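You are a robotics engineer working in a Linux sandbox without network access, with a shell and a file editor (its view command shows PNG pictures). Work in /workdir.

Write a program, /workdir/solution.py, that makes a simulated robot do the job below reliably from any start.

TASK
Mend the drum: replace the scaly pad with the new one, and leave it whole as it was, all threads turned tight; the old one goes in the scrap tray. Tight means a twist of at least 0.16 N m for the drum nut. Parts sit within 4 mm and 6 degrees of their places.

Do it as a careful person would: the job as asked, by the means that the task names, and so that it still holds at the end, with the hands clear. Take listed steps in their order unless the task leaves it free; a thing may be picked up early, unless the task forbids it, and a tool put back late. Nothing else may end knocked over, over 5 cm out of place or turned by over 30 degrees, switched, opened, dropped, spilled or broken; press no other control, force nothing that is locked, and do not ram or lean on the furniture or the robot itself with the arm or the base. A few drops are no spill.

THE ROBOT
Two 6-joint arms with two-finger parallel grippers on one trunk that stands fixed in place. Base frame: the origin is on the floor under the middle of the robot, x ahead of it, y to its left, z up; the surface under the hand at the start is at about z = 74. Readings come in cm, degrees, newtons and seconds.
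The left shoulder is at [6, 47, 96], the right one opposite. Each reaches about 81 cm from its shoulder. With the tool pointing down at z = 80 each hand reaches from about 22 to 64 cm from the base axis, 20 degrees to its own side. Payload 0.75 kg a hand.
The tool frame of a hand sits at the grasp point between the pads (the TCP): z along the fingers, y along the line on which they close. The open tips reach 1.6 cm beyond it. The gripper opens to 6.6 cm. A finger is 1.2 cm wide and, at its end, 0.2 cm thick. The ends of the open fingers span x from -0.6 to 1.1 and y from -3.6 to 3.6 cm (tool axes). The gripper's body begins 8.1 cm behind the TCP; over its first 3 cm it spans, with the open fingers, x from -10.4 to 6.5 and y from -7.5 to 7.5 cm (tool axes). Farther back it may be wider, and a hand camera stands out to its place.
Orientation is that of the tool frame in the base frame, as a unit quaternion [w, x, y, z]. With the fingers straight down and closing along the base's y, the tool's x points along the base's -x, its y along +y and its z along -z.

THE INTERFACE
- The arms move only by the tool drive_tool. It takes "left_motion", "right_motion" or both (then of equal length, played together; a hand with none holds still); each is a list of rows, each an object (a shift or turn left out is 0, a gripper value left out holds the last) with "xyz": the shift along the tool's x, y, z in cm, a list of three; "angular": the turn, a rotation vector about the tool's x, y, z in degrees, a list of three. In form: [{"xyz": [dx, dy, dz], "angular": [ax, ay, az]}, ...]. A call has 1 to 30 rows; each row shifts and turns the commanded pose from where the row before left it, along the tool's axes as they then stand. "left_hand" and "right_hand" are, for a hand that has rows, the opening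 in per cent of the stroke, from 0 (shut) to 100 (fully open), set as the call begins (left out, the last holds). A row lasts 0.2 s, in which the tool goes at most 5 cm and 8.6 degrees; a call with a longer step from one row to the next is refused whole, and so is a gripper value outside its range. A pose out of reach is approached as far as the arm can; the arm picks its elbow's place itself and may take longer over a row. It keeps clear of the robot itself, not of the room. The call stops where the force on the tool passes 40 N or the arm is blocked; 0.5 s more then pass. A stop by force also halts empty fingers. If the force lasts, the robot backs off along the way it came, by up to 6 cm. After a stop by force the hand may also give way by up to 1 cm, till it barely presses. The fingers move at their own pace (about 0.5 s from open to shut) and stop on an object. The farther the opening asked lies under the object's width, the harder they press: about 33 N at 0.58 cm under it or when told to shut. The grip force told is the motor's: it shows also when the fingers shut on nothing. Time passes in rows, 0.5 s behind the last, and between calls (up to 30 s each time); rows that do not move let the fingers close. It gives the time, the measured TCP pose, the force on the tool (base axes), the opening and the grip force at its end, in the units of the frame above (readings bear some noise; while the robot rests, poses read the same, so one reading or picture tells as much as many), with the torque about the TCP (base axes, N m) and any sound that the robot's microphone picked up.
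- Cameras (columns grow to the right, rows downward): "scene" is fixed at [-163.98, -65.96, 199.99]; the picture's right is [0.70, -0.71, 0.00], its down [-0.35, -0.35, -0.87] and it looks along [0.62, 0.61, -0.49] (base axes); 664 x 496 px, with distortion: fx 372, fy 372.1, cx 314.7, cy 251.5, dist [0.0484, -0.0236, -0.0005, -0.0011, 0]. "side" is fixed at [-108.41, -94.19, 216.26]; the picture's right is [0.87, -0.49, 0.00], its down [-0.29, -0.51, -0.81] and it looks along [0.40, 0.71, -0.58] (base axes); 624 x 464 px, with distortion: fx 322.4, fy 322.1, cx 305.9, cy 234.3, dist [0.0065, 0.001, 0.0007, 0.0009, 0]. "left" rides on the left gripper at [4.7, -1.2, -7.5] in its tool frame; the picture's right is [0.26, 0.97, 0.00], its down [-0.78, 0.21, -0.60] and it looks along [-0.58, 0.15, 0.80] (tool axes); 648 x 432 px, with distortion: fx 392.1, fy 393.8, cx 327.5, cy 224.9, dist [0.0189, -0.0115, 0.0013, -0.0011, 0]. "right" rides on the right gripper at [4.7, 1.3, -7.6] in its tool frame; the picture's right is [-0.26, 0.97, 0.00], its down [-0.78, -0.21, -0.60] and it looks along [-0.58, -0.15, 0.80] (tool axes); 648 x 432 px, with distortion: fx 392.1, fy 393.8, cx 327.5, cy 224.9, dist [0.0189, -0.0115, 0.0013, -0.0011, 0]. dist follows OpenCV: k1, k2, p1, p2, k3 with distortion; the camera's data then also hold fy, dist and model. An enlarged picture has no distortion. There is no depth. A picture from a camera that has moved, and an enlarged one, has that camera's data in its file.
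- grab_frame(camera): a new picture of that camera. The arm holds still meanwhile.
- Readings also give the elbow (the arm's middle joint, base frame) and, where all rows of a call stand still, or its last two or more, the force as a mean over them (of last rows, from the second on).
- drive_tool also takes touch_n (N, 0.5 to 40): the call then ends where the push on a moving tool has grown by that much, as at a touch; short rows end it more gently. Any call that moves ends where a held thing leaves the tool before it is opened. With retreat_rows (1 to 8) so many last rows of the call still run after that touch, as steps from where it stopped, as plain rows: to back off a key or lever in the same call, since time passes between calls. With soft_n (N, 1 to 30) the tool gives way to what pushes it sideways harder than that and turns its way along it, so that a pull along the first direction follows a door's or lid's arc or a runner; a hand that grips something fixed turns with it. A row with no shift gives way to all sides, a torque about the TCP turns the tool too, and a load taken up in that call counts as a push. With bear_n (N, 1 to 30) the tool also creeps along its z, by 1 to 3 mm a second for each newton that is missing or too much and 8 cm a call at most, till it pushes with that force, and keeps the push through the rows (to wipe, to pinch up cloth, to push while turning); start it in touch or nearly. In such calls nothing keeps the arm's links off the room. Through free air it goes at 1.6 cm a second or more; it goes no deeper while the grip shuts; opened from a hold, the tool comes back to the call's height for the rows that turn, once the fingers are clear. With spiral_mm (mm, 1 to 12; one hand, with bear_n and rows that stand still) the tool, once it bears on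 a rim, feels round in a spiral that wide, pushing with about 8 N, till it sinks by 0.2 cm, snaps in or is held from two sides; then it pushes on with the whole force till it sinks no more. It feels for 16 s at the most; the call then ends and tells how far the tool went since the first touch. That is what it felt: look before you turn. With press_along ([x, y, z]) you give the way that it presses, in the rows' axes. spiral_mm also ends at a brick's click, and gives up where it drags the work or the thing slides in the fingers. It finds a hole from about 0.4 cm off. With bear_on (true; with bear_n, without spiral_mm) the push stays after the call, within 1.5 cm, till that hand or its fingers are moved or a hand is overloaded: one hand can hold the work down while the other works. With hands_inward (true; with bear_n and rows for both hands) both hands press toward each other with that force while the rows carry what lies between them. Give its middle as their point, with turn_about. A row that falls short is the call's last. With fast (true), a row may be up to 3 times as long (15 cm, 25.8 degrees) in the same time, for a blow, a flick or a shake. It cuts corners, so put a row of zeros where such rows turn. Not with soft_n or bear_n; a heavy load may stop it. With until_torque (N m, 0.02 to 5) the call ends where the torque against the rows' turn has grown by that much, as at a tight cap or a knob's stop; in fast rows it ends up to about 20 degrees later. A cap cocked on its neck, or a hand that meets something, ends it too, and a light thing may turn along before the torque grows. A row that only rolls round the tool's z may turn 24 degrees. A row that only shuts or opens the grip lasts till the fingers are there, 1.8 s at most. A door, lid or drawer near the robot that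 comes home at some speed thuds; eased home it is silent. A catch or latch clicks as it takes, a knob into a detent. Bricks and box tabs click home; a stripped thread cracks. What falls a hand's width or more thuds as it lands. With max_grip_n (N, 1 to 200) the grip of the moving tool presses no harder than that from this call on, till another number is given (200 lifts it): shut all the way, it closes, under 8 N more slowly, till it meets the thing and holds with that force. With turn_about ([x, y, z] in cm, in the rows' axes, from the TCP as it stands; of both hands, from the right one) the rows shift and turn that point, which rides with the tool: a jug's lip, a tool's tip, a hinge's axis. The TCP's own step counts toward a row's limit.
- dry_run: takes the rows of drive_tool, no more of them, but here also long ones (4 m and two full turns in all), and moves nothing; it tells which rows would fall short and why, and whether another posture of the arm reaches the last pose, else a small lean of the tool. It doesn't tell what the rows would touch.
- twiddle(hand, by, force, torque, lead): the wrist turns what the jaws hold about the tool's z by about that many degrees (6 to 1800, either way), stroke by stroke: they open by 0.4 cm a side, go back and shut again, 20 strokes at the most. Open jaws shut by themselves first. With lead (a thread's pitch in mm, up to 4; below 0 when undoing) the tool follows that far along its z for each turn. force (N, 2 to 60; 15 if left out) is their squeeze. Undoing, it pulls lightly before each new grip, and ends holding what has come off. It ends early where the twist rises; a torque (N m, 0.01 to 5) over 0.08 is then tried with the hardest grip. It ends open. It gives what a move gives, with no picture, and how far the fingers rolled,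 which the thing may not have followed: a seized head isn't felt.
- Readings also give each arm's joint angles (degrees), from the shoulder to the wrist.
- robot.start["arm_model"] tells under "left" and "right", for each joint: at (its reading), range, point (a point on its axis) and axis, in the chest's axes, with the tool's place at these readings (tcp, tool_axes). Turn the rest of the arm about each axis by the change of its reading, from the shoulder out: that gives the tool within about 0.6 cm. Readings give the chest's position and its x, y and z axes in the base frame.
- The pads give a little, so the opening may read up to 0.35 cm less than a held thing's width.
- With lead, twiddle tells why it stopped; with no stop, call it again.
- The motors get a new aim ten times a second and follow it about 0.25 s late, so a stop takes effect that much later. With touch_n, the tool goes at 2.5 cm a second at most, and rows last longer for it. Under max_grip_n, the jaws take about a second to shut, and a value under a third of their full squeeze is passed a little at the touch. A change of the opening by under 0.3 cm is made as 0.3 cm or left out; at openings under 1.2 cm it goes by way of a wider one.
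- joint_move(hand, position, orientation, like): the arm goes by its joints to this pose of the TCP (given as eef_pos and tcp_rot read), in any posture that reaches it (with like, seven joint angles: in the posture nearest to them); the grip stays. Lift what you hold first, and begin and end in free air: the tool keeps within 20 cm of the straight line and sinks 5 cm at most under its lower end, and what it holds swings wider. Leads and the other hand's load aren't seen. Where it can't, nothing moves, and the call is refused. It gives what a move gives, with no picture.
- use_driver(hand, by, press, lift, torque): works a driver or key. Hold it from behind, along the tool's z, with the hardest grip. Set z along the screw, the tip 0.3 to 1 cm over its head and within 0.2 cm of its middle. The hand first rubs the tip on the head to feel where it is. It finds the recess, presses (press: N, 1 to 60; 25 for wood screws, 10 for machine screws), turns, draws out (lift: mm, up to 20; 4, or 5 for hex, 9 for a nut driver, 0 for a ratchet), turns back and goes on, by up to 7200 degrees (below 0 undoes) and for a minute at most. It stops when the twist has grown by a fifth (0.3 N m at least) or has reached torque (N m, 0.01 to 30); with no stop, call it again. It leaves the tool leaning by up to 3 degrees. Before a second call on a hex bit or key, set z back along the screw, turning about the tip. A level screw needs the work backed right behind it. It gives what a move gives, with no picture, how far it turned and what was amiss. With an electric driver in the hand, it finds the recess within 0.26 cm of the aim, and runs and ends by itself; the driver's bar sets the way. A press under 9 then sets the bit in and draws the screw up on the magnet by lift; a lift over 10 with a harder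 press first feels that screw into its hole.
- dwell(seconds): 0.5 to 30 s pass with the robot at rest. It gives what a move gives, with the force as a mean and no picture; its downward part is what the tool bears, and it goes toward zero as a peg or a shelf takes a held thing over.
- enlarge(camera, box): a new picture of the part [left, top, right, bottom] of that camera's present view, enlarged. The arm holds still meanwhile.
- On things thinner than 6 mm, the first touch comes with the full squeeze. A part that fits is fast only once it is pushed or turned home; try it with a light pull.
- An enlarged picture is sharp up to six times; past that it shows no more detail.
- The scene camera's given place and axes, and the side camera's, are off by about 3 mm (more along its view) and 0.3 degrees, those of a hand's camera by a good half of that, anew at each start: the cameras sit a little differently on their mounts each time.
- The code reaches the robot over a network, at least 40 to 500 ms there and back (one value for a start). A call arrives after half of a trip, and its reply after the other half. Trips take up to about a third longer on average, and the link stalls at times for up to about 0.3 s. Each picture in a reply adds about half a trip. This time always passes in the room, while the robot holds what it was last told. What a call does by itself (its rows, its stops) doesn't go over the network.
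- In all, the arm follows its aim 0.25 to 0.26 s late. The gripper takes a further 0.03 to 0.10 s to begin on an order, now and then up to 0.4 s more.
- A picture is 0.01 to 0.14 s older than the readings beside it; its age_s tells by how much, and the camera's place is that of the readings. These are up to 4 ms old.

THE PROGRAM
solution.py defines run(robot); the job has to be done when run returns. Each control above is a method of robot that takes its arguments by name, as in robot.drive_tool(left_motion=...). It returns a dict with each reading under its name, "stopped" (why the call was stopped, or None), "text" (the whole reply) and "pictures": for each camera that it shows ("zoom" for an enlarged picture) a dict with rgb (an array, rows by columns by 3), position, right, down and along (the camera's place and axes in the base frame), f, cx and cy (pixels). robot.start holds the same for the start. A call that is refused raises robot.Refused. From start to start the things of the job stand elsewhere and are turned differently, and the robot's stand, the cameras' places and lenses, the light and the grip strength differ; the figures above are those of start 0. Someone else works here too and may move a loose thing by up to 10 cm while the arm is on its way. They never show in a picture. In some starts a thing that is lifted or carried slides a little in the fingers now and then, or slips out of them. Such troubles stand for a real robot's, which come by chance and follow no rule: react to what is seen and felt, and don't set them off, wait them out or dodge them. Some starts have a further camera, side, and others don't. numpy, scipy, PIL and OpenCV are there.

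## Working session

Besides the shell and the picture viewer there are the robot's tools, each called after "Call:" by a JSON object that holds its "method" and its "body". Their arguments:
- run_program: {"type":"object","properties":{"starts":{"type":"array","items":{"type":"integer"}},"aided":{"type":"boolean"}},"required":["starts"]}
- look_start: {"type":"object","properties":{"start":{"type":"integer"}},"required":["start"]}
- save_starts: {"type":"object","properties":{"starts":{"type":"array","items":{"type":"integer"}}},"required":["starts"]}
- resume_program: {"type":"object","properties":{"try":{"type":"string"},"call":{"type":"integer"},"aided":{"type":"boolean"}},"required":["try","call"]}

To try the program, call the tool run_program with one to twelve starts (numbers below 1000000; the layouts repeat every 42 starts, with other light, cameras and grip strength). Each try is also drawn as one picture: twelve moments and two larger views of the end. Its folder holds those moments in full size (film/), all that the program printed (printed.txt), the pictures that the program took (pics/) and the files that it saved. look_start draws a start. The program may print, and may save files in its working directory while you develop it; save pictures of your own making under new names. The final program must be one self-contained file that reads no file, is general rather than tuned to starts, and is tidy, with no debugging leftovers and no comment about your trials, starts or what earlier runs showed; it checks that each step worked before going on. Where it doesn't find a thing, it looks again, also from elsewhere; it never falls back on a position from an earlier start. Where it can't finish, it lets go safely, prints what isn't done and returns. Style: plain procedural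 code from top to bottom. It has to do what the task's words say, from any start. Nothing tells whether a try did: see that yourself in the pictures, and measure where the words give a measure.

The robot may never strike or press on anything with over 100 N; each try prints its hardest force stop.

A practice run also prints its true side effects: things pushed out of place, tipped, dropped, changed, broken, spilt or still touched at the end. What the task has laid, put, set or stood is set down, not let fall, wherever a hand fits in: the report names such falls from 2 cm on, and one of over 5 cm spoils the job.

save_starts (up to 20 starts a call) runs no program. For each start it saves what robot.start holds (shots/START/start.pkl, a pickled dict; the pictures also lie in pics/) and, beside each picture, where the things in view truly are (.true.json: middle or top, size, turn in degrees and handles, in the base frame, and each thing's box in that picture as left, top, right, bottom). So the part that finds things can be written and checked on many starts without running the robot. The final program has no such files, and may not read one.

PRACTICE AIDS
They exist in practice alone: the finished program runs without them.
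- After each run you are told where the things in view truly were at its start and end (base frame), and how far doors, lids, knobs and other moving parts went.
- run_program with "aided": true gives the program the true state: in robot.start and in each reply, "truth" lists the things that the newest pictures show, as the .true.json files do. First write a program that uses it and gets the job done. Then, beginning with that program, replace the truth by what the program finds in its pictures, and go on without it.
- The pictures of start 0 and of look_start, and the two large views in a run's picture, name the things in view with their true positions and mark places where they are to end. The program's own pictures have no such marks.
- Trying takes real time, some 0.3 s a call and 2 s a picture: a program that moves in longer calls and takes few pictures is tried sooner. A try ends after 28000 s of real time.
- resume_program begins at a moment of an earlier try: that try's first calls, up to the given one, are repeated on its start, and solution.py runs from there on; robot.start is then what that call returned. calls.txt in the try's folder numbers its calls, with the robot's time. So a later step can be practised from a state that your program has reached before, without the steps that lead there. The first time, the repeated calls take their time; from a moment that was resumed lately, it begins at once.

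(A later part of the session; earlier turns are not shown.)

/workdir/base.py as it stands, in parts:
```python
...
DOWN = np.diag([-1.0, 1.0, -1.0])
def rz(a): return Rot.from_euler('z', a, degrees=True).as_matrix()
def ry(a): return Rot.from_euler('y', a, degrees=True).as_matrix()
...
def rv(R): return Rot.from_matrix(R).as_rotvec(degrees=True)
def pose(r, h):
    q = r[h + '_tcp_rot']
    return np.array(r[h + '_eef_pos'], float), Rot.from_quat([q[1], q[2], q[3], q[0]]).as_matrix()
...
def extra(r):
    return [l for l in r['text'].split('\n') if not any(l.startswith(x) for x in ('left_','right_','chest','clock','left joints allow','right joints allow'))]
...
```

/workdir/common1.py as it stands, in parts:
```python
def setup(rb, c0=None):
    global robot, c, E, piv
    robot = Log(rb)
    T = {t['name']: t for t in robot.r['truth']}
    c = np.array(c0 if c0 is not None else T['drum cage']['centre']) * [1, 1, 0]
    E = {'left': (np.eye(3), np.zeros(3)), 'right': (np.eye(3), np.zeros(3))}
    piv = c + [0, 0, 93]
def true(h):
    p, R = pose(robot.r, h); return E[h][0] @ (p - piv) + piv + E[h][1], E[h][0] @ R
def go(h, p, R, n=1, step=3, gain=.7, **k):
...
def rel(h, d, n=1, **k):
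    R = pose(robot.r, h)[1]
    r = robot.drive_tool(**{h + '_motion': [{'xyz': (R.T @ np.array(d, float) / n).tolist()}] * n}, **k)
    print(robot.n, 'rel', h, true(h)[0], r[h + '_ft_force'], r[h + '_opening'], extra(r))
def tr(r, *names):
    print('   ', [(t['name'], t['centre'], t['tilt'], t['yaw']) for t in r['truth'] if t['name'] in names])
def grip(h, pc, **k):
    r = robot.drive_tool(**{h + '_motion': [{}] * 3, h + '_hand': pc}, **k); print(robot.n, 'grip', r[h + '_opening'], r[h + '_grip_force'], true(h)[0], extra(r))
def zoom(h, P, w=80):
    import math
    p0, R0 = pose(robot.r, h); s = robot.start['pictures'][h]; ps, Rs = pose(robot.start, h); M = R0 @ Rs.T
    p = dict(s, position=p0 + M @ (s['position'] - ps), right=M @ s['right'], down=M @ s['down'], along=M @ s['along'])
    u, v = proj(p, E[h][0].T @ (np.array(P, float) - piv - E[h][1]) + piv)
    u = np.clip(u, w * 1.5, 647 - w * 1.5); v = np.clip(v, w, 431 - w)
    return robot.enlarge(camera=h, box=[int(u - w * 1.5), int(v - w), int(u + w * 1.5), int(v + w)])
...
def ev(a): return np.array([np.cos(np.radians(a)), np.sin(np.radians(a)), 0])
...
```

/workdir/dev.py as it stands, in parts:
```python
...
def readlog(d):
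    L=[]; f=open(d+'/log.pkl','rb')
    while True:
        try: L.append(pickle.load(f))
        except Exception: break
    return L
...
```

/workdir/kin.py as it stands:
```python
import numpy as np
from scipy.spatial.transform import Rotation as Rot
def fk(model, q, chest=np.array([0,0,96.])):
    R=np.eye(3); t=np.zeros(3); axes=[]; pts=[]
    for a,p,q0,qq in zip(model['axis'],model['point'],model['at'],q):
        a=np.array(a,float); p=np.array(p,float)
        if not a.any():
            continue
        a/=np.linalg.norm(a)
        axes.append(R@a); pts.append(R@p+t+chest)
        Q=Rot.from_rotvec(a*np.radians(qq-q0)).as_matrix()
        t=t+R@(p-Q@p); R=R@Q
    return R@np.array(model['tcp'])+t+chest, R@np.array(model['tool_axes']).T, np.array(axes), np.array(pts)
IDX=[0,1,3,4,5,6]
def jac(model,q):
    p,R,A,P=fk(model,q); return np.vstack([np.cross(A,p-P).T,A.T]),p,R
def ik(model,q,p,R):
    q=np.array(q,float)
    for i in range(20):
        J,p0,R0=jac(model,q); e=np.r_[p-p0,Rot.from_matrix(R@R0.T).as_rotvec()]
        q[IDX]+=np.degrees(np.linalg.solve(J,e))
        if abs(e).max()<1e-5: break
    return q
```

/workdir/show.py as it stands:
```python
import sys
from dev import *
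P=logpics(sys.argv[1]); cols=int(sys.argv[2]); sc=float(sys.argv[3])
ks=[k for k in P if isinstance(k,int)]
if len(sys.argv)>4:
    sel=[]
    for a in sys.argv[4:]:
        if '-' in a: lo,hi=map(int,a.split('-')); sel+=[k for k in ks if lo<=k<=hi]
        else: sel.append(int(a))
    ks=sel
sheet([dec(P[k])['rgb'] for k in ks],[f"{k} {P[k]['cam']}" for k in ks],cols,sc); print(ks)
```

Call:
{"method": "run_program", "body": {"starts": [1], "aided": true}}

```text
start 1: the program ran to its end; ended at 41 s after 39 calls; force stops 0; side effects: dr bush is still touched; picture: runs/007_start1/film.png
truly, at the start (base frame, cm): new pad middle [35.4, 11.8, 81.2], turned -90.0 degrees; end wheel middle [36.5, -6.0, 90.0], turned -90.0 degrees; thrust collar middle [36.5, -6.0, 91.9], turned -90.0 degrees; drum nut middle [36.5, -6.0, 93.1], turned -90.0 degrees; axle bush middle [36.5, -6.0, 95.0], turned -90.0 degrees; scaly pad middle [36.5, -6.0, 83.4], turned -90.0 degrees; scrap top [36.0, -32.5, 75.6], turned -90.0 degrees; drum cage middle [36.5, -6.0, 85.5], turned -90.0 degrees; drum kit board middle [32.0, -6.0, 75.5], turned -90.0 degrees; scrap tray middle [36.0, -32.5, 76.9], turned -90.0 degrees
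truly, at the end (base frame, cm): new pad middle [35.4, 11.8, 81.2], turned -90.0 degrees; end wheel middle [36.5, -6.0, 90.0], turned -90.0 degrees; drum nut middle [36.5, -6.0, 93.1], turned -90.0 degrees; axle bush middle [36.5, -6.1, 99.0], turned -90.0 degrees; scaly pad middle [36.5, -6.0, 83.4], turned -90.0 degrees; scrap top [36.0, -32.5, 75.6], turned -90.0 degrees; drum cage middle [36.5, -6.0, 85.5], turned -90.0 degrees; drum kit board middle [32.0, -6.0, 75.5], turned -90.0 degrees; scrap tray middle [36.0, -32.5, 76.9], turned -90.0 degrees
1 right [ 30.02 -24.89 107.85] err [ 0.02  0.11 -0.15] 0 [3.0, 2.7, 1.0] 6.6 0.0
3 left [32.4   0.9  99.07] err [-0.1  -0.03  0.07] 1 [-0.3, 1.8, -0.8] 6.6 0.0
fit left [-0.17 -0.18  0.3  -1.68  0.93  0.95] 0.2650960322245977
5 ["left hand out of reach, approached as far as the arm can: row 5 (row 5: the arm can't take that pose from this posture; short by 0.6 cm and 3.0 degrees)"]
5 left [29.99  5.41 97.62] err [ 0.49 -0.71 -0.39] 0 [2.3, -4.3, -0.1] 0.0 25.9
7 right [ 35.06  -7.54 100.15] err [-0.24  0.06  0.15] 1 [-3.4, -4.9, -2.1] 6.6 0.0
fit right [ 0.03  0.26 -0.38  0.55  0.51  1.68] 0.0784216897385161
15 right [36.81 -5.9  96.19] err [ 0.31  0.09 -0.  ] 5 [3.0, 2.7, 0.4] 4.0 0.1
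16 left [31.7   2.18 92.88] err [-0.3   0.37  0.39] 0 [-1.5, 3.3, 0.8] 0.0 25.8
19 left [34.06 -1.74 91.66] err [ 0.06 -0.06 -0.34] 2 [1.1, -2.7, -0.4] 0.0 25.9
20 rel left [34.26 -2.18 91.26] [-0.6, 0.3, 1.8] 0.0 ["stopped in row 10 (left hand): the force on the tool changed by as much as was asked; the commanded pose now lies on the row's line, as far along as the tool got"]
21 rel left [34.3  -2.19 91.35] [0.0, 0.6, 1.9] 0.0 []
22 rel left [34.37 -2.31 91.26] [-0.9, 1.6, 5.0] 0.0 []
23 rel left [34.42 -2.44 91.27] [-0.3, 1.8, 6.3] 0.0 []
24 rel left [34.5  -2.59 91.24] [-0.6, 2.2, 9.0] 0.0 []
    [('end wheel', [36.5, -6.0, 90.0], 0, -90.0)]
27 grip 1.6 32.5 [36.62 -5.83 96.11] []
28 rel right [36.62 -5.86 96.12] [-1.5, -0.7, -5.3] 1.6 []
      L [34.52 -2.63 91.24] [-0.2, 2.8, 8.6]
29 rel right [36.53 -5.96 96.49] [-0.5, 1.1, -2.4] 1.6 ['heard: pop']
      L [34.53 -2.56 90.77] [1.2, -1.0, 8.4]
30 rel right [36.58 -5.94 97.08] [-0.8, -0.2, -3.7] 1.6 []
      L [34.51 -2.52 90.59] [-0.3, 0.3, 5.8]
31 rel right [36.59 -5.94 97.5 ] [-0.5, -0.1, -3.2] 1.6 []
      L [34.56 -2.58 90.89] [0.0, 0.2, 7.8]
32 rel right [36.56 -6.01 98.22] [-2.3, -3.0, -1.9] 1.6 []
      L [34.6  -2.66 91.14] [0.0, -0.3, 9.8]
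33 rel right [36.59 -5.99 98.9 ] [-3.4, -5.0, -1.7] 1.6 []
      L [34.61 -2.66 91.21] [-0.5, 0.6, 7.6]
34 rel right [36.65 -5.95 99.61] [-3.7, -4.3, -3.1] 1.6 []
      L [34.61 -2.67 91.21] [-0.6, 0.2, 7.0]
35 rel right [ 36.63  -5.99 100.14] [-3.4, -5.5, -2.5] 1.6 []
      L [34.61 -2.67 91.21] [-0.2, 0.6, 8.0]
    [('end wheel', [36.5, -6.0, 90.0], 0, -90.0), ('axle bush', [36.5, -6.1, 99.0], 0, -90.0)]
37 rel left [34.23 -1.9  91.99] [1.1, -0.1, -2.8] 0.0 []
38 left [30.79  4.06 96.72] err [ 0.27 -0.35  0.71] 0 [2.0, -3.1, -1.5] 6.56 0.1
```

```bash
cd /workdir; python3 show.py runs/007_start1 3 1
```

```text
[4, 8, 9, 25, 26, 36, 39]
```

View /workdir/tmp/m.png

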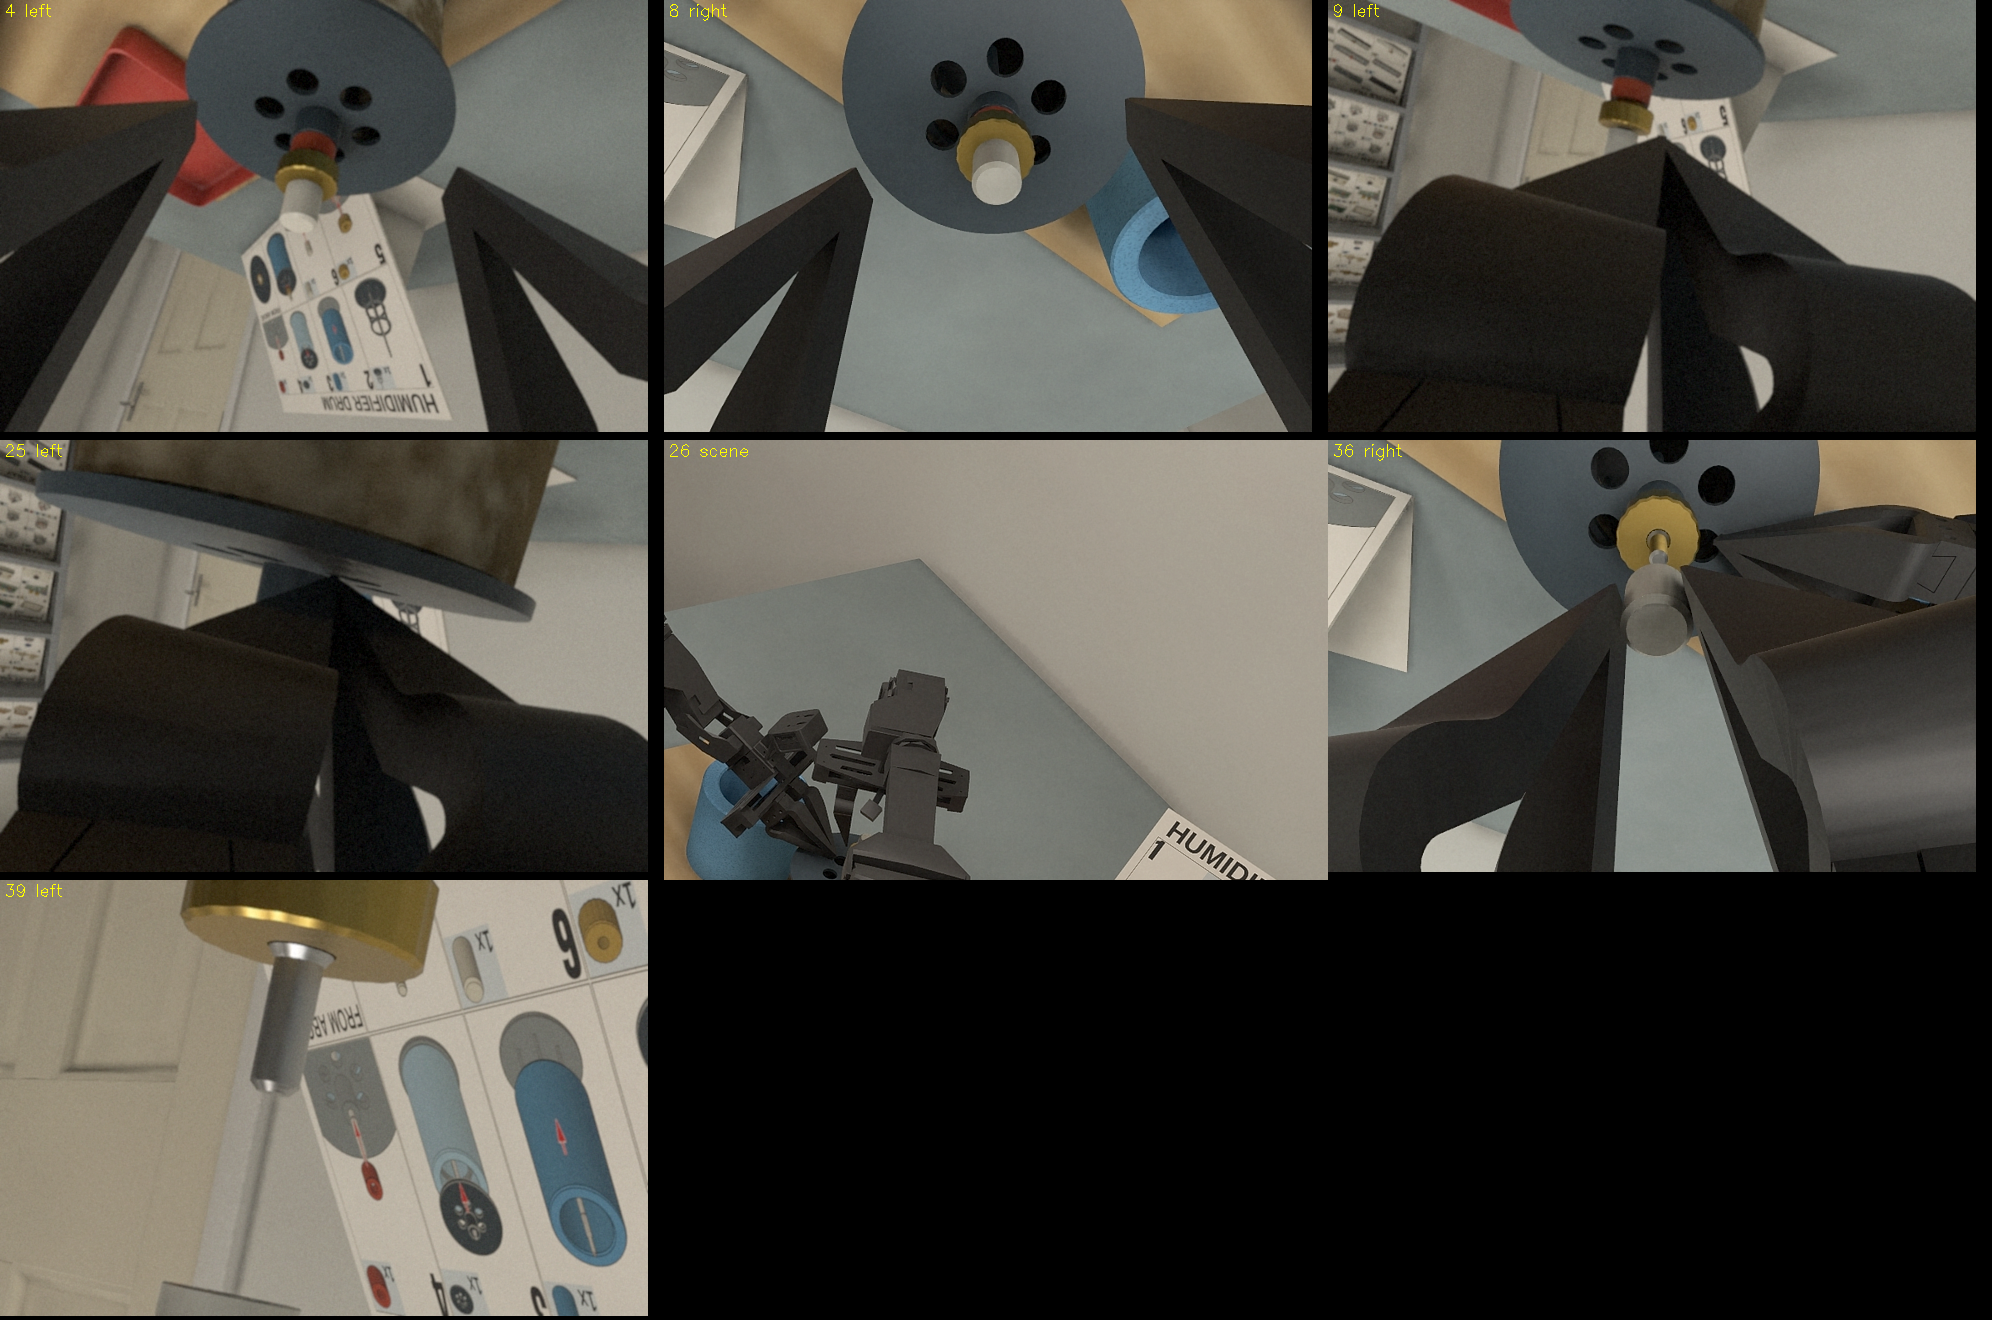

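```bash
cd /workdir; cat > exp1.py <<'E'
def run(rb):
    setup(rb, [36.5, -6, 0])
    E['right'] = Rot.from_rotvec([.55, .51, 1.68], degrees=True).as_matrix(), np.array([0.03, 0.26, -0.38])
    E['left'] = Rot.from_rotvec([-1.68, .93, .95], degrees=True).as_matrix(), np.array([-0.17, -0.18, 0.3])
    h = 'right'; R = rz(53) @ DOWN
    print(list(rb.start['pictures']))
    rb.start['pictures']['left'] = robot.grab_frame(camera='left')['pictures']['left']
    rb.start['pictures']['right'] = robot.grab_frame(camera='right')['pictures']['right']
    go(h, c + [0, 0, 102], R)
    zoom('left', true(h)[0] - Z, 50)
    go(h, c + [-10, -14, 99], R)
    go(h, c + [-13, -15, 80], R, 2)
    robot.grab_frame(camera=h)
    rel(h, [0, 0, -4], 10, touch_n=4)
    tr(robot.grab_frame(camera=h), 'axle bush')
    grip(h, 60); go(h, c + [-13, -15, 84], R)
    tr(robot.grab_frame(camera=h), 'axle bush')
    go(h, c + [-10, -14, 99], R)
    go(h, c + [0, 0, 99], R)
    go(h, c + [0, 0, 94.2], R, 6)
    robot.grab_frame(camera=h)
    zoom('left', c + [0, 0, 94], 50)
    for k in range(5):
        r = robot.twiddle(hand=h, by=-720, force=20, torque=.5, lead=-1.25)
        print(robot.n, extra(r), true(h)[0], r[h + '_opening'], r['clock'])
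        tr(zoom('left', c + [0, 0, 94], 50), 'drum nut', 'end wheel', 'drum cage')
        if r[h + '_grip_force'] > 3: break
E
cat base.py vis0.py common1.py exp1.py > solution.py
```

```text
(no output)
```

Call:
{"method": "resume_program", "body": {"try": "007_start1", "call": 39, "aided": true}}

```text
start 1: the program ran to its end; ended at 417 s after 33 calls; force stops 0; side effects: none; picture: runs/008_start1/film.png
truly, at the start (base frame, cm): new pad middle [35.4, 11.8, 81.2], turned -90.0 degrees; end wheel middle [36.5, -6.0, 90.0], turned -90.0 degrees; thrust collar middle [36.5, -6.0, 91.9], turned -90.0 degrees; drum nut middle [36.5, -6.0, 93.1], turned -90.0 degrees; axle bush middle [36.5, -6.0, 95.0], turned -90.0 degrees; scaly pad middle [36.5, -6.0, 83.4], turned -90.0 degrees; scrap top [36.0, -32.5, 75.6], turned -90.0 degrees; drum cage middle [36.5, -6.0, 85.5], turned -90.0 degrees; drum kit board middle [32.0, -6.0, 75.5], turned -90.0 degrees; scrap tray middle [36.0, -32.5, 76.9], turned -90.0 degrees
truly, at the end (base frame, cm): new pad middle [35.4, 11.8, 81.2], turned -90.0 degrees; end wheel middle [36.6, -6.0, 90.0], turned -124.0 degrees; thrust collar middle [36.6, -6.0, 91.9], turned -124.0 degrees; drum nut middle [36.5, -6.0, 93.8], turned 93.0 degrees; axle bush middle [23.2, -20.8, 76.1], turned -90.0 degrees; scaly pad middle [36.5, -6.0, 83.4], turned -84.0 degrees; scrap top [36.0, -32.5, 75.6], turned -90.0 degrees; drum cage middle [36.5, -6.0, 85.5], turned -87.0 degrees; drum kit board middle [32.0, -6.0, 75.5], turned -90.0 degrees; scrap tray middle [36.0, -32.5, 76.9], turned -90.0 degrees; drum leaflet middle [66.0, -37.0, 87.3], turned -74.0 degrees
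['zoom']
3 right [ 36.54  -6.09 101.99] err [ 0.04 -0.09 -0.01] 0 [-4.9, -5.8, -1.8] 1.6 33.4
5 right [ 26.61 -19.89  99.26] err [0.11 0.11 0.26] 0 [2.4, 3.2, 1.0] 1.6 33.3
7 right [ 23.56 -20.85  80.02] err [0.06 0.14 0.02] 1 [0.4, 0.6, 0.8] 1.6 32.6
9 rel right [ 23.53 -20.8   77.24] [0.1, -0.6, 3.8] 1.6 ["stopped in row 9 (right hand): the force on the tool changed by as much as was asked; the commanded pose now lies on the row's line, as far along as the tool got"]
    [('axle bush', [23.2, -20.8, 76.2], 0, -90.0)]
11 grip 4.0 0.0 [ 23.6  -20.8   77.27] []
12 right [ 23.28 -21.48  83.36] err [-0.22 -0.47 -0.64] 0 [1.1, -0.8, -2.4] 4.0 0.2
    [('axle bush', [23.2, -20.8, 76.1], 0, -90.0)]
14 right [ 26.24 -19.89  98.83] err [-0.25  0.12 -0.17] 0 [0.2, 0.6, -2.2] 4.0 0.1
15 right [36.29 -5.93 99.77] err [-0.22  0.09  0.77] 0 [-3.9, -5.7, -2.0] 4.0 0.0
21 right [36.51 -6.14 93.66] err [ 0.01 -0.15 -0.54] 5 [3.3, 3.8, -0.3] 4.0 0.2
24 ['fingers rolled: -202.0', 'strokes: 4'] [36.69 -5.63 93.48] 6.6 126.1
    [('end wheel', [36.5, -5.9, 90.0], 0, -88.0), ('drum nut', [36.5, -6.0, 93.2], 0, 61.0), ('drum cage', [36.5, -6.0, 85.5], 0, -88.0)]
26 ['fingers rolled: -530.0', 'strokes: 4'] [36.43 -5.73 92.32] 6.6 195.9
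    [('end wheel', [36.6, -6.0, 90.0], 0, 79.0), ('drum nut', [36.5, -6.0, 93.4], 0, -133.0), ('drum cage', [36.5, -6.0, 85.5], 0, -87.0)]
28 ['fingers rolled: -317.0', 'strokes: 3'] [36.47 -5.89 91.15] 6.6 262.8
    [('end wheel', [36.5, -6.0, 90.0], 0, -168.0), ('drum nut', [36.5, -6.0, 93.4], 0, 56.0), ('drum cage', [36.5, -6.0, 85.5], 0, -87.0)]
30 ['fingers rolled: -530.0', 'strokes: 5'] [36.48 -5.69 91.76] 6.6 347.4
    [('end wheel', [36.6, -6.0, 90.0], 0, -1.0), ('drum nut', [36.5, -6.0, 93.6], 0, -136.0), ('drum cage', [36.5, -6.0, 85.5], 0, -87.0)]
32 ['fingers rolled: -602.0', 'strokes: 5'] [36.5  -5.8  91.63] 5.52 416.5
    [('end wheel', [36.6, -6.0, 90.0], 0, -124.0), ('drum nut', [36.5, -6.0, 93.8], 0, 93.0), ('drum cage', [36.5, -6.0, 85.5], 0, -87.0)]
```

```bash
cd /workdir; python3 show.py runs/008_start1 4 .72; python3 - <<'E'
from dev import *
for n,name,k,r in readlog('runs/008_start1'):
    if name=='twiddle' and n==24: print(r['text'])
E
```

```text
[1, 2, 4, 8, 10, 13, 22, 23, 25, 27, 29, 31, 33]
clock: 126.1
left_eef_pos: [30.92, 4.32, 96.7]
left_tcp_rot: [0.372, 0.467, 0.776, -0.205]
left_ft_force: [0.2, 0.2, 0.3]
left_mean force: [-0.14, 0.1, -0.03]
left_wrist_torque: [-0.03, 0.02, 0.01]
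left_opening: 6.56
left_grip_force: 0.1
left_joint angles: [59.6, 5.2, 0.0, 116.8, 1.8, 7.9, -4.2]
left_elbow: [10.42, 39.61, 125.3]
right_eef_pos: [36.66, -5.89, 93.86]
right_tcp_rot: [0.001, 0.955, 0.296, 0.016]
right_ft_force: [0.1, -0.4, -0.1]
right_mean force: [-0.46, -0.62, -0.14]
right_wrist_torque: [-0.04, 0.0, -0.01]
right_opening: 6.6
right_grip_force: 0.0
right_joint angles: [53.8, 32.4, 0.0, 65.9, -1.3, 80.3, -160.4]
right_elbow: [18.49, -29.99, 118.1]
chest position: [0.01, 0.01, 96.01]
chest axes: [[1.0, 0.0, 0.0], [0.0, 1.0, 0.0], [0.0, 0.0, 1.0]]
fingers rolled: -202.0
strokes: 4
```

View /workdir/tmp/m.png

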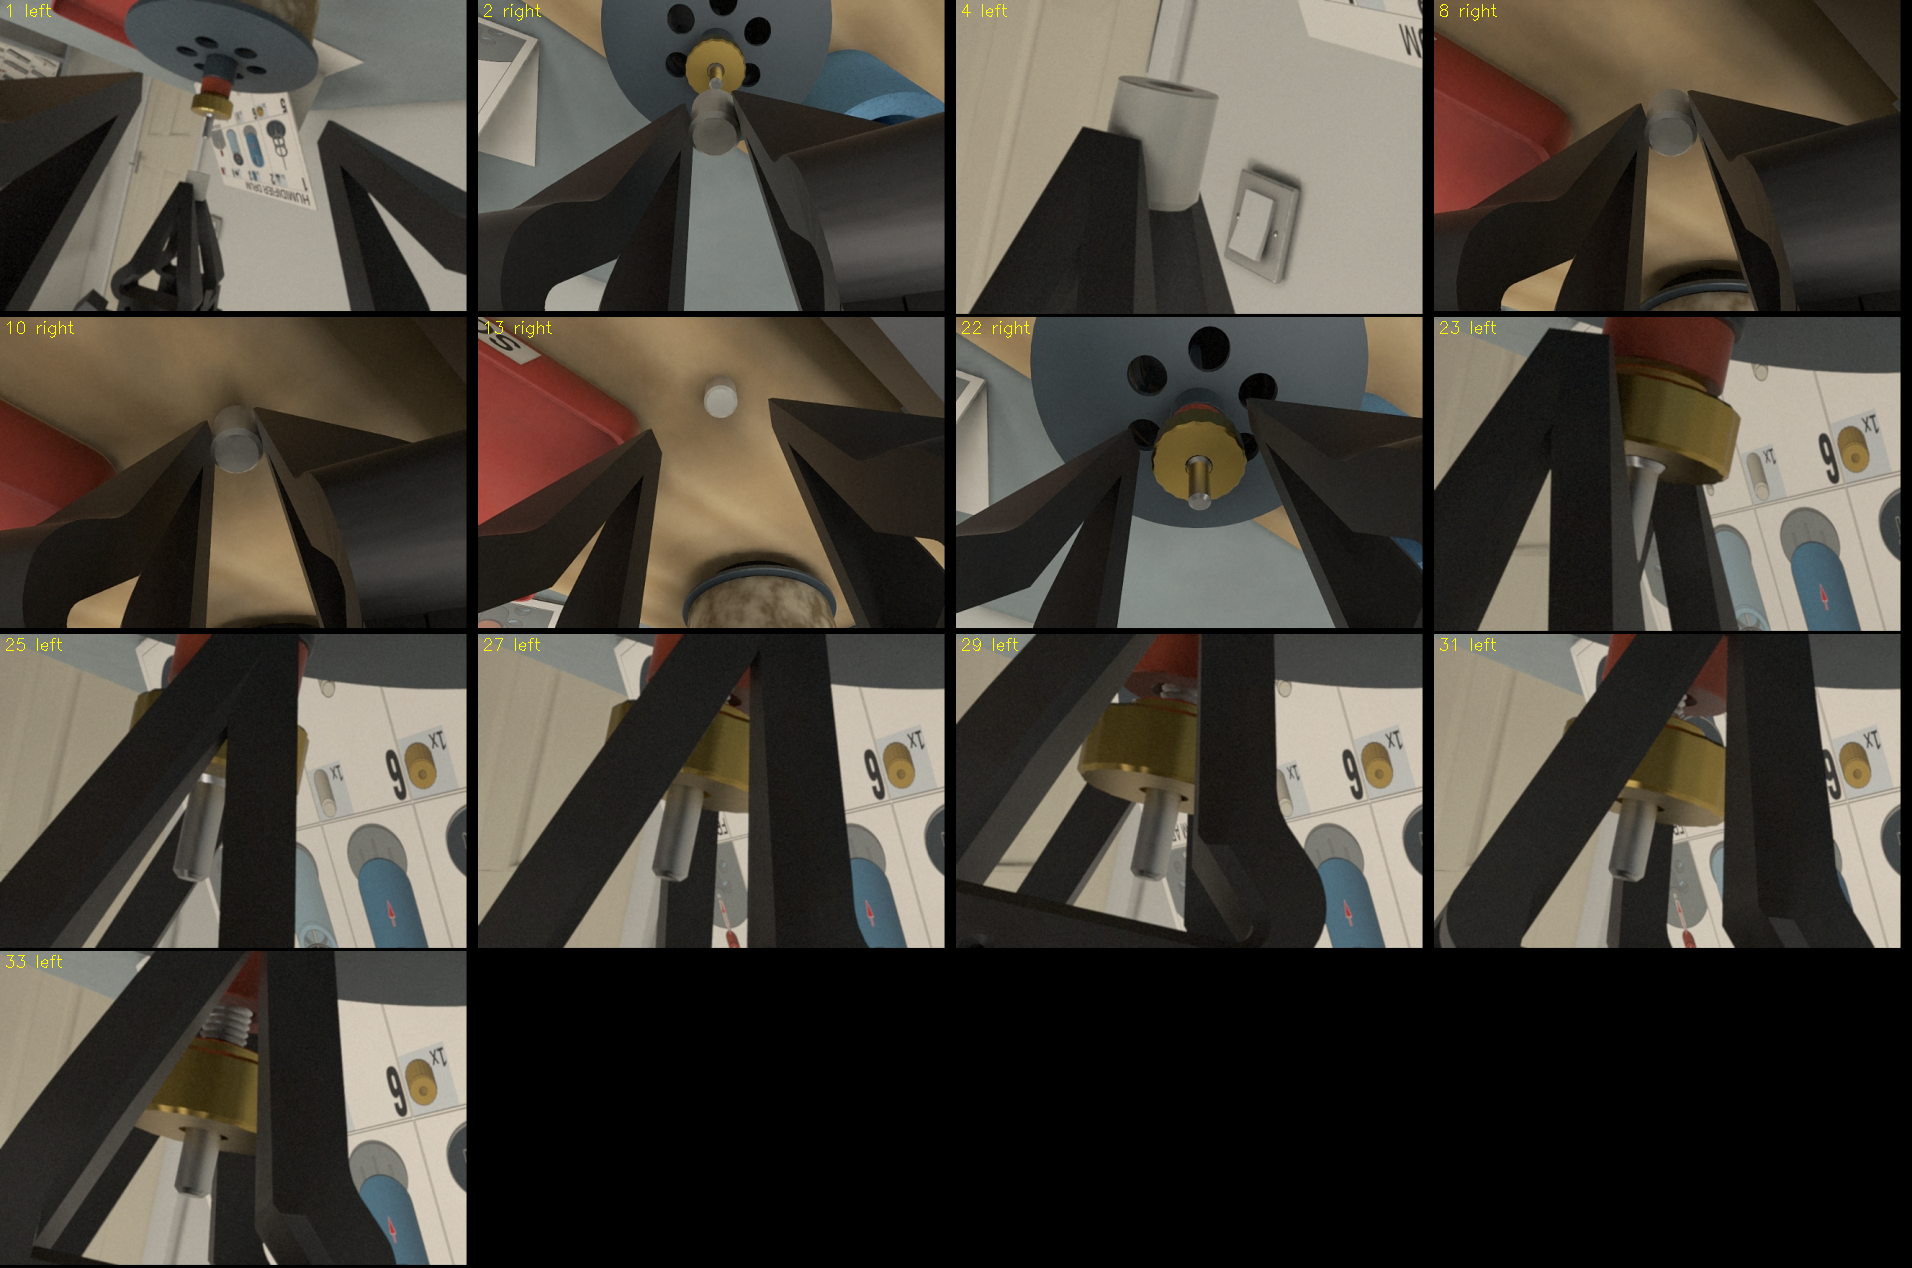

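```bash
cd /workdir; cat > exp1.py <<'E'
def run(rb):
    setup(rb)
    h = 'right'; R = rz(55) @ DOWN; M = rb.start['arm_model'][h]
    go('left', [28, 28, 110], DOWN)
    P = c + [0, 0, 99.] - 1.5 * ev(55)
    go(h, P, R)
    q = Rot.from_matrix(R).as_quat()
    r = robot.joint_move(hand=h, position=P.tolist(), orientation=[q[3], q[0], q[1], q[2]])
    print(extra(r), pose(r, h)[0] - P, r['clock'])
    q0 = ik(M, r[h + '_joint angles'], P, R); st = [P.copy(), R.copy()]
    def path(qs):
        rows = []
        for q in qs:
            p1, R1 = fk(M, q)[:2]
            rows.append({'xyz': (st[1].T @ (p1 - st[0])).tolist(), 'angular': rv(st[1].T @ R1).tolist()}); st[:] = p1, R1
        r = robot.drive_tool(**{h + '_motion': rows})
        return (ik(M, r[h + '_joint angles'], *pose(r, h)) - q0)[IDX]
    for j, a in ((0, .15), (1, .25), (2, .25), (4, .15)):
        out = []
        for k in [1, 2, 3, 4, 5, 6, 5, 4, 3, 2, 1, 0, -1, -2, -3, -2, -1, 0]:
            q = q0.copy(); q[IDX[j]] += k * a
            e = path([q]); out.append('%.2f:%.2f' % (k * a, e[j]))
        print(j, ' '.join(out), e)
    rng = np.random.default_rng(0)
    A = np.array([.7, 1.3, 1.3, .6, .7, .6])
    for per in (1, 2, 3):
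        for t in range(4):
            q = q0.copy(); q[IDX] += rng.uniform(-1, 1, 6) * [1, 2, 3, 1, 2, 1]; path([q, q]); e0 = path([q0])
            qs = []; n = 28 // per
            for k in range(n):
                q = q0.copy(); q[IDX] += A * (1 - k / n) * (-1) ** k * [1, 1, -1, 1, 1, 1]; qs += [q] * per
            e = path(qs + [q0]); print(per, e0, '->', e, pose(robot.r, h)[0] - P)
E
cat base.py kin.py vis0.py common1.py exp1.py > solution.py
```

```text
(no output)
```

Call:
{"method": "run_program", "body": {"starts": [5], "aided": true}}

```text
start 5: the program ran to its end; ended at 180 s after 111 calls; force stops 0; side effects: none; picture: runs/009_start5/film.png
truly, at the start (base frame, cm): new pad middle [37.8, 19.9, 81.2], turned -21.0 degrees; end wheel middle [36.5, -1.0, 90.0], turned -90.0 degrees; scaly pad middle [36.5, -1.0, 83.4], turned -90.0 degrees; scrap top [36.0, -27.5, 75.6], turned -90.0 degrees; drum cage middle [36.5, -1.0, 85.5], turned -90.0 degrees; drum kit board middle [32.0, -1.0, 75.5], turned -90.0 degrees; scrap tray middle [36.0, -27.5, 76.9], turned -90.0 degrees
truly, at the end (base frame, cm): new pad middle [37.8, 19.9, 81.2], turned -21.0 degrees; end wheel middle [36.5, -1.0, 90.0], turned -90.0 degrees; thrust collar middle [36.5, -1.0, 91.9], turned -90.0 degrees; drum nut middle [36.5, -1.0, 93.1], turned -90.0 degrees; axle bush middle [36.5, -1.0, 95.0], turned -90.0 degrees; scaly pad middle [36.5, -1.0, 83.4], turned -90.0 degrees; scrap top [36.0, -27.5, 75.6], turned -90.0 degrees; drum cage middle [36.5, -1.0, 85.5], turned -90.0 degrees; drum kit board middle [32.0, -1.0, 75.5], turned -90.0 degrees; scrap tray middle [36.0, -27.5, 76.9], turned -90.0 degrees; drum leaflet middle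 [69.3, -26.5, 87.3], turned -74.0 degrees
1 left [ 28.01  27.93 109.85] err [ 0.01 -0.07 -0.15] 0 [2.2, -1.4, 1.6] 6.59 0.0
2 right [35.38 -2.31 98.94] err [-0.26 -0.08 -0.06] 0 [-4.5, -5.5, -2.9] 6.59 0.1
[] [-0.15  0.01 -0.52] 5.3
0 0.15:0.19 0.30:0.19 0.45:0.20 0.60:0.19 0.75:0.25 0.90:0.39 0.75:0.41 0.60:0.41 0.45:0.39 0.30:0.38 0.15:0.41 0.00:0.32 -0.15:0.15 -0.30:0.10 -0.45:0.03 -0.30:0.01 -0.15:0.02 0.00:-0.02 [-0.02  0.77  0.68  0.17  0.03 -0.02]
1 0.25:0.76 0.50:1.41 0.75:1.35 1.00:1.59 1.25:2.04 1.50:1.89 1.25:2.14 1.00:2.20 0.75:2.17 0.50:2.15 0.25:2.18 0.00:1.87 -0.25:1.68 -0.50:1.87 -0.75:1.60 -0.50:1.51 -0.25:1.56 0.00:1.53 [ 0.    1.53  0.65  0.14 -0.04 -0.06]
2 0.25:0.62 0.50:0.92 0.75:1.16 1.00:1.31 1.25:1.59 1.50:1.48 1.25:1.48 1.00:1.62 0.75:1.36 0.50:1.01 0.25:0.81 0.00:0.55 -0.25:0.53 -0.50:0.37 -0.75:-0.28 -0.50:-0.22 -0.25:0.17 0.00:0.76 [ 0.04  1.31  0.76 -0.03 -0.48  0.01]
4 0.15:-0.16 0.30:-0.06 0.45:0.33 0.60:0.37 0.75:0.28 0.90:0.92 0.75:1.35 0.60:1.05 0.45:0.87 0.30:0.86 0.15:0.86 0.00:0.30 -0.15:0.28 -0.30:-0.21 -0.45:-0.20 -0.30:-0.35 -0.15:-0.39 0.00:-0.30 [ 0.01  1.32  0.57 -0.04 -0.3  -0.02]
1 [ 0.05  1.12  0.58 -0.3  -0.35  0.24] -> [ 0.03  1.    0.73  0.01 -0.29  0.  ] [-0.06 -0.04 -1.31]
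1 [ 0.05  1.77  0.17 -0.1   0.72 -0.5 ] -> [ 0.16  1.49  0.67 -0.06 -0.15  0.12] [-0.15 -0.   -1.74]
1 [ 0.4   1.15 -0.08 -0.23  0.64  0.19] -> [ 0.05  1.54  0.44 -0.07  0.02 -0.14] [-0.06 -0.05 -1.67]
1 [-0.05  1.64  0.04 -0.19 -0.13  0.  ] -> [-0.01  1.46  0.65  0.09 -0.06  0.08] [-0.08 -0.08 -1.7 ]
2 [-0.    1.52  1.52  0.38 -0.24  0.11] -> [ 0.1   1.6   0.72  0.03 -0.37  0.02] [-0.1   0.04 -1.87]
2 [ 0.11  1.34  0.82 -0.03 -0.57 -0.08] -> [-0.05  1.46  0.73  0.17 -0.46 -0.21] [-0.01  0.01 -1.75]
2 [-0.05  1.9   1.37  0.13 -0.2  -0.12] -> [ 0.02  1.2   0.65  0.13  0.04 -0.14] [-0.14 -0.09 -1.46]
2 [ 0.04  1.16  0.79  0.42 -0.49 -0.1 ] -> [ 0.04  1.49  0.8   0.23 -0.45 -0.12] [-0.11  0.05 -1.81]
3 [-0.38  2.21  0.75 -0.04  0.07 -0.31] -> [-0.05  1.27  1.03  0.18 -0.56 -0.06] [-0.04 -0.04 -1.72]
3 [-0.03  0.57  0.74 -0.01 -0.39 -0.06] -> [ 0.03  1.67  0.33  0.18 -0.27  0.02] [-0.04  0.1  -1.74]
3 [ 0.02  0.88  0.39  0.13 -0.56  0.01] -> [-0.05  1.46  0.99  0.18 -0.46 -0.21] [-0.06 -0.05 -1.88]
3 [-0.37  1.8   1.18 -0.22 -0.77  0.09] -> [-0.1   1.13  0.83  0.01 -0.53 -0.03] [ 0.07 -0.06 -1.49]
```

```bash
cd /workdir; cat > exp1.py <<'E'
def run(rb):
    setup(rb)
    d = {h: np.hypot(*(c[:2] - [6, y])) for h, y in (('left', 47), ('right', -47))}
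    h = min(d, key=d.get); sg = 1 if h == 'right' else -1; o = 'left' if h == 'right' else 'right'
    az = np.degrees(np.arctan2(c[1] + 47 * sg, c[0] - 6)); M = rb.start['arm_model'][h]
    go(o, [28, 28 * sg, 110], DOWN)
    rng = np.random.default_rng(0); data = []
    for P, R in ((c + [0, 0, 100.] - 3 * ev(az), rz(az) @ ry(-5) @ DOWN), (c + [-8, -17 * sg, 96.], rz(az) @ DOWN)):
        go(h, P, R)
        qc = ik(M, robot.r[h + '_joint angles'], P, R); q0 = qc.copy(); st = [P.copy(), R.copy()]
        for i in range(50):
            qc = qc.copy(); qc[IDX] += rng.normal(0, 1, 6) * rng.choice([.1, .3, .6], 6) - .15 * (qc - q0)[IDX]
            p1, R1 = fk(M, qc)[:2]
            r = robot.drive_tool(**{h + '_motion': [{'xyz': (st[1].T @ (p1 - st[0])).tolist(), 'angular': rv(st[1].T @ R1).tolist()}, {}]}); st[:] = p1, R1
            data.append((qc, r[h + '_joint angles'], pose(r, h), r['clock'], r[h + '_ft_force'], r[h + '_wrist_torque']))
    pickle.dump((M, data), open('walk.pkl', 'wb'))
E
cat base.py kin.py vis0.py common1.py exp1.py > solution.py
```

```text
(no output)
```

Call:
{"method": "run_program", "body": {"starts": [5,3,2,4], "aided": true}}

```text
start 5: the program ran to its end; ended at 124 s after 103 calls; force stops 0; side effects: none; picture: runs/010_start5/film.png
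truly, at the start (base frame, cm): new pad middle [37.8, 19.9, 81.2], turned -21.0 degrees; end wheel middle [36.5, -1.0, 90.0], turned -90.0 degrees; scaly pad middle [36.5, -1.0, 83.4], turned -90.0 degrees; scrap top [36.0, -27.5, 75.6], turned -90.0 degrees; drum cage middle [36.5, -1.0, 85.5], turned -90.0 degrees; drum kit board middle [32.0, -1.0, 75.5], turned -90.0 degrees; scrap tray middle [36.0, -27.5, 76.9], turned -90.0 degrees
truly, at the end (base frame, cm): new pad middle [37.8, 19.9, 81.2], turned -21.0 degrees; end wheel middle [36.5, -1.0, 90.0], turned -90.0 degrees; thrust collar middle [36.5, -1.0, 91.9], turned -90.0 degrees; drum nut middle [36.5, -1.0, 93.1], turned -90.0 degrees; axle bush middle [36.5, -1.0, 95.0], turned -90.0 degrees; scaly pad middle [36.5, -1.0, 83.4], turned -90.0 degrees; scrap top [36.0, -27.5, 75.6], turned -90.0 degrees; scrap tray middle [36.0, -27.5, 76.9], turned -90.0 degrees; drum cage middle [36.5, -1.0, 85.5], turned -90.0 degrees; drum kit board middle [32.0, -1.0, 75.5], turned -90.0 degrees; drum leaflet middle [69.3, -26.5, 87.3], turned -74.0 degrees
1 left [ 28.01  27.93 109.85] err [ 0.01 -0.07 -0.15] 0 [2.2, -1.4, 1.6] 6.59 0.0
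2 right [34.48 -3.72 99.92] err [-0.36 -0.22 -0.08] 0 [-3.6, -4.1, -2.3] 6.59 0.1
53 right [ 28.2  -17.63  96.46] err [-0.3   0.37  0.46] 0 [3.2, 2.6, -0.6] 6.59 0.0

start 3: the program ran to its end; ended at 142 s after 103 calls; force stops 0; side effects: none; picture: runs/010_start3/film.png
truly, at the start (base frame, cm): new pad middle [41.5, 21.0, 81.2], turned -139.0 degrees; end wheel middle [41.5, 4.0, 90.0], turned -90.0 degrees; thrust collar middle [41.5, 4.0, 91.9], turned -90.0 degrees; drum nut middle [41.5, 4.0, 93.1], turned -90.0 degrees; axle bush middle [41.5, 4.0, 95.0], turned -90.0 degrees; scaly pad middle [41.5, 4.0, 83.4], turned -90.0 degrees; scrap top [41.0, -22.5, 75.6], turned -90.0 degrees; drum cage middle [41.5, 4.0, 85.5], turned -90.0 degrees; drum kit board middle [37.0, 4.0, 75.5], turned -90.0 degrees; scrap tray middle [41.0, -22.5, 76.9], turned -90.0 degrees
truly, at the end (base frame, cm): new pad middle [41.5, 21.0, 81.2], turned -139.0 degrees; end wheel middle [41.5, 4.0, 90.0], turned -90.0 degrees; scaly pad middle [41.5, 4.0, 83.4], turned -90.0 degrees; scrap top [41.0, -22.5, 75.6], turned -90.0 degrees; drum cage middle [41.5, 4.0, 85.5], turned -90.0 degrees; drum kit board middle [37.0, 4.0, 75.5], turned -90.0 degrees; scrap tray middle [41.0, -22.5, 76.9], turned -90.0 degrees
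1 right [ 28.03 -27.77 110.13] err [0.03 0.23 0.13] 0 [1.7, 1.4, 2.1] 6.6 0.1
2 left [ 39.67   6.39 100.07] err [0.08 0.08 0.07] 0 [-4.7, 6.5, -1.4] 6.6 0.1
53 left [33.34 20.47 96.31] err [-0.16 -0.53  0.31] 0 [2.2, -3.3, 0.8] 6.6 0.0

start 2: the program ran to its end; ended at 134 s after 103 calls; force stops 0; side effects: none; picture: runs/010_start2/film.png
truly, at the start (base frame, cm): new pad middle [31.6, 13.1, 81.2], turned -7.0 degrees; end wheel middle [36.5, -6.0, 90.0], turned -90.0 degrees; thrust collar middle [36.5, -6.0, 91.9], turned -90.0 degrees; drum nut middle [36.5, -6.0, 93.1], turned -90.0 degrees; axle bush middle [36.5, -6.0, 95.0], turned -90.0 degrees; scaly pad middle [36.5, -6.0, 83.4], turned -90.0 degrees; scrap top [36.0, -32.5, 75.6], turned -90.0 degrees; drum cage middle [36.5, -6.0, 85.5], turned -90.0 degrees; scrap tray middle [36.0, -32.5, 76.9], turned -90.0 degrees; drum kit board middle [32.0, -6.0, 75.5], turned -90.0 degrees; drum leaflet middle [66.0, -36.0, 87.3], turned -99.0 degrees
truly, at the end (base frame, cm): new pad middle [31.6, 13.1, 81.2], turned -7.0 degrees; end wheel middle [36.5, -6.0, 90.0], turned -90.0 degrees; thrust collar middle [36.5, -6.0, 91.9], turned -90.0 degrees; drum nut middle [36.5, -6.0, 93.1], turned -90.0 degrees; axle bush middle [36.5, -6.0, 95.0], turned -90.0 degrees; scaly pad middle [36.5, -6.0, 83.4], turned -90.0 degrees; scrap top [36.0, -32.5, 75.6], turned -90.0 degrees; drum cage middle [36.5, -6.0, 85.5], turned -90.0 degrees; scrap tray middle [36.0, -32.5, 76.9], turned -90.0 degrees; drum kit board middle [32.0, -6.0, 75.5], turned -90.0 degrees; drum leaflet middle [66.0, -36.0, 87.3], turned -99.0 degrees
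1 left [ 28.1   27.99 110.08] err [ 0.1  -0.01  0.08] 0 [3.0, -2.4, 1.9] 6.6 0.1
2 right [ 34.67  -8.69 100.05] err [-0.04 -0.28  0.05] 0 [-3.1, -4.3, -1.2] 6.6 0.0
53 right [ 28.39 -22.37  96.25] err [-0.11  0.63  0.25] 0 [3.5, 2.8, 1.2] 6.6 0.1

start 4: the program ran to its end; ended at 103 s after 103 calls; force stops 0; side effects: none; picture: runs/010_start4/film.png
truly, at the start (base frame, cm): new pad middle [39.0, 31.8, 81.2], turned 137.0 degrees; end wheel middle [36.5, 4.0, 90.0], turned -90.0 degrees; thrust collar middle [36.5, 4.0, 91.9], turned -90.0 degrees; drum nut middle [36.5, 4.0, 93.1], turned -90.0 degrees; axle bush middle [36.5, 4.0, 95.0], turned -90.0 degrees; scaly pad middle [36.5, 4.0, 83.4], turned -90.0 degrees; scrap top [36.0, -22.5, 75.6], turned -90.0 degrees; drum cage middle [36.5, 4.0, 85.5], turned -90.0 degrees; drum kit board middle [32.0, 4.0, 75.5], turned -90.0 degrees; scrap tray middle [36.0, -22.5, 76.9], turned -90.0 degrees
truly, at the end (base frame, cm): new pad middle [39.0, 31.8, 81.2], turned 137.0 degrees; end wheel middle [36.5, 4.0, 90.0], turned -90.0 degrees; thrust collar middle [36.5, 4.0, 91.9], turned -90.0 degrees; drum nut middle [36.5, 4.0, 93.1], turned -90.0 degrees; axle bush middle [36.5, 4.0, 95.0], turned -90.0 degrees; scaly pad middle [36.5, 4.0, 83.4], turned -90.0 degrees; scrap top [36.0, -22.5, 75.6], turned -90.0 degrees; drum cage middle [36.5, 4.0, 85.5], turned -90.0 degrees; drum kit board middle [32.0, 4.0, 75.5], turned -90.0 degrees; scrap tray middle [36.0, -22.5, 76.9], turned -90.0 degrees
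1 right [ 27.97 -27.78 109.96] err [-0.03  0.22 -0.04] 0 [2.6, 1.5, 2.1] 6.6 0.0
2 left [34.97  6.9  99.98] err [ 0.21  0.45 -0.02] 0 [-3.6, 6.4, -2.2] 6.6 0.1
53 left [28.26 20.5  96.43] err [-0.24 -0.5   0.43] 0 [2.0, -3.8, 1.1] 6.6 0.0
```

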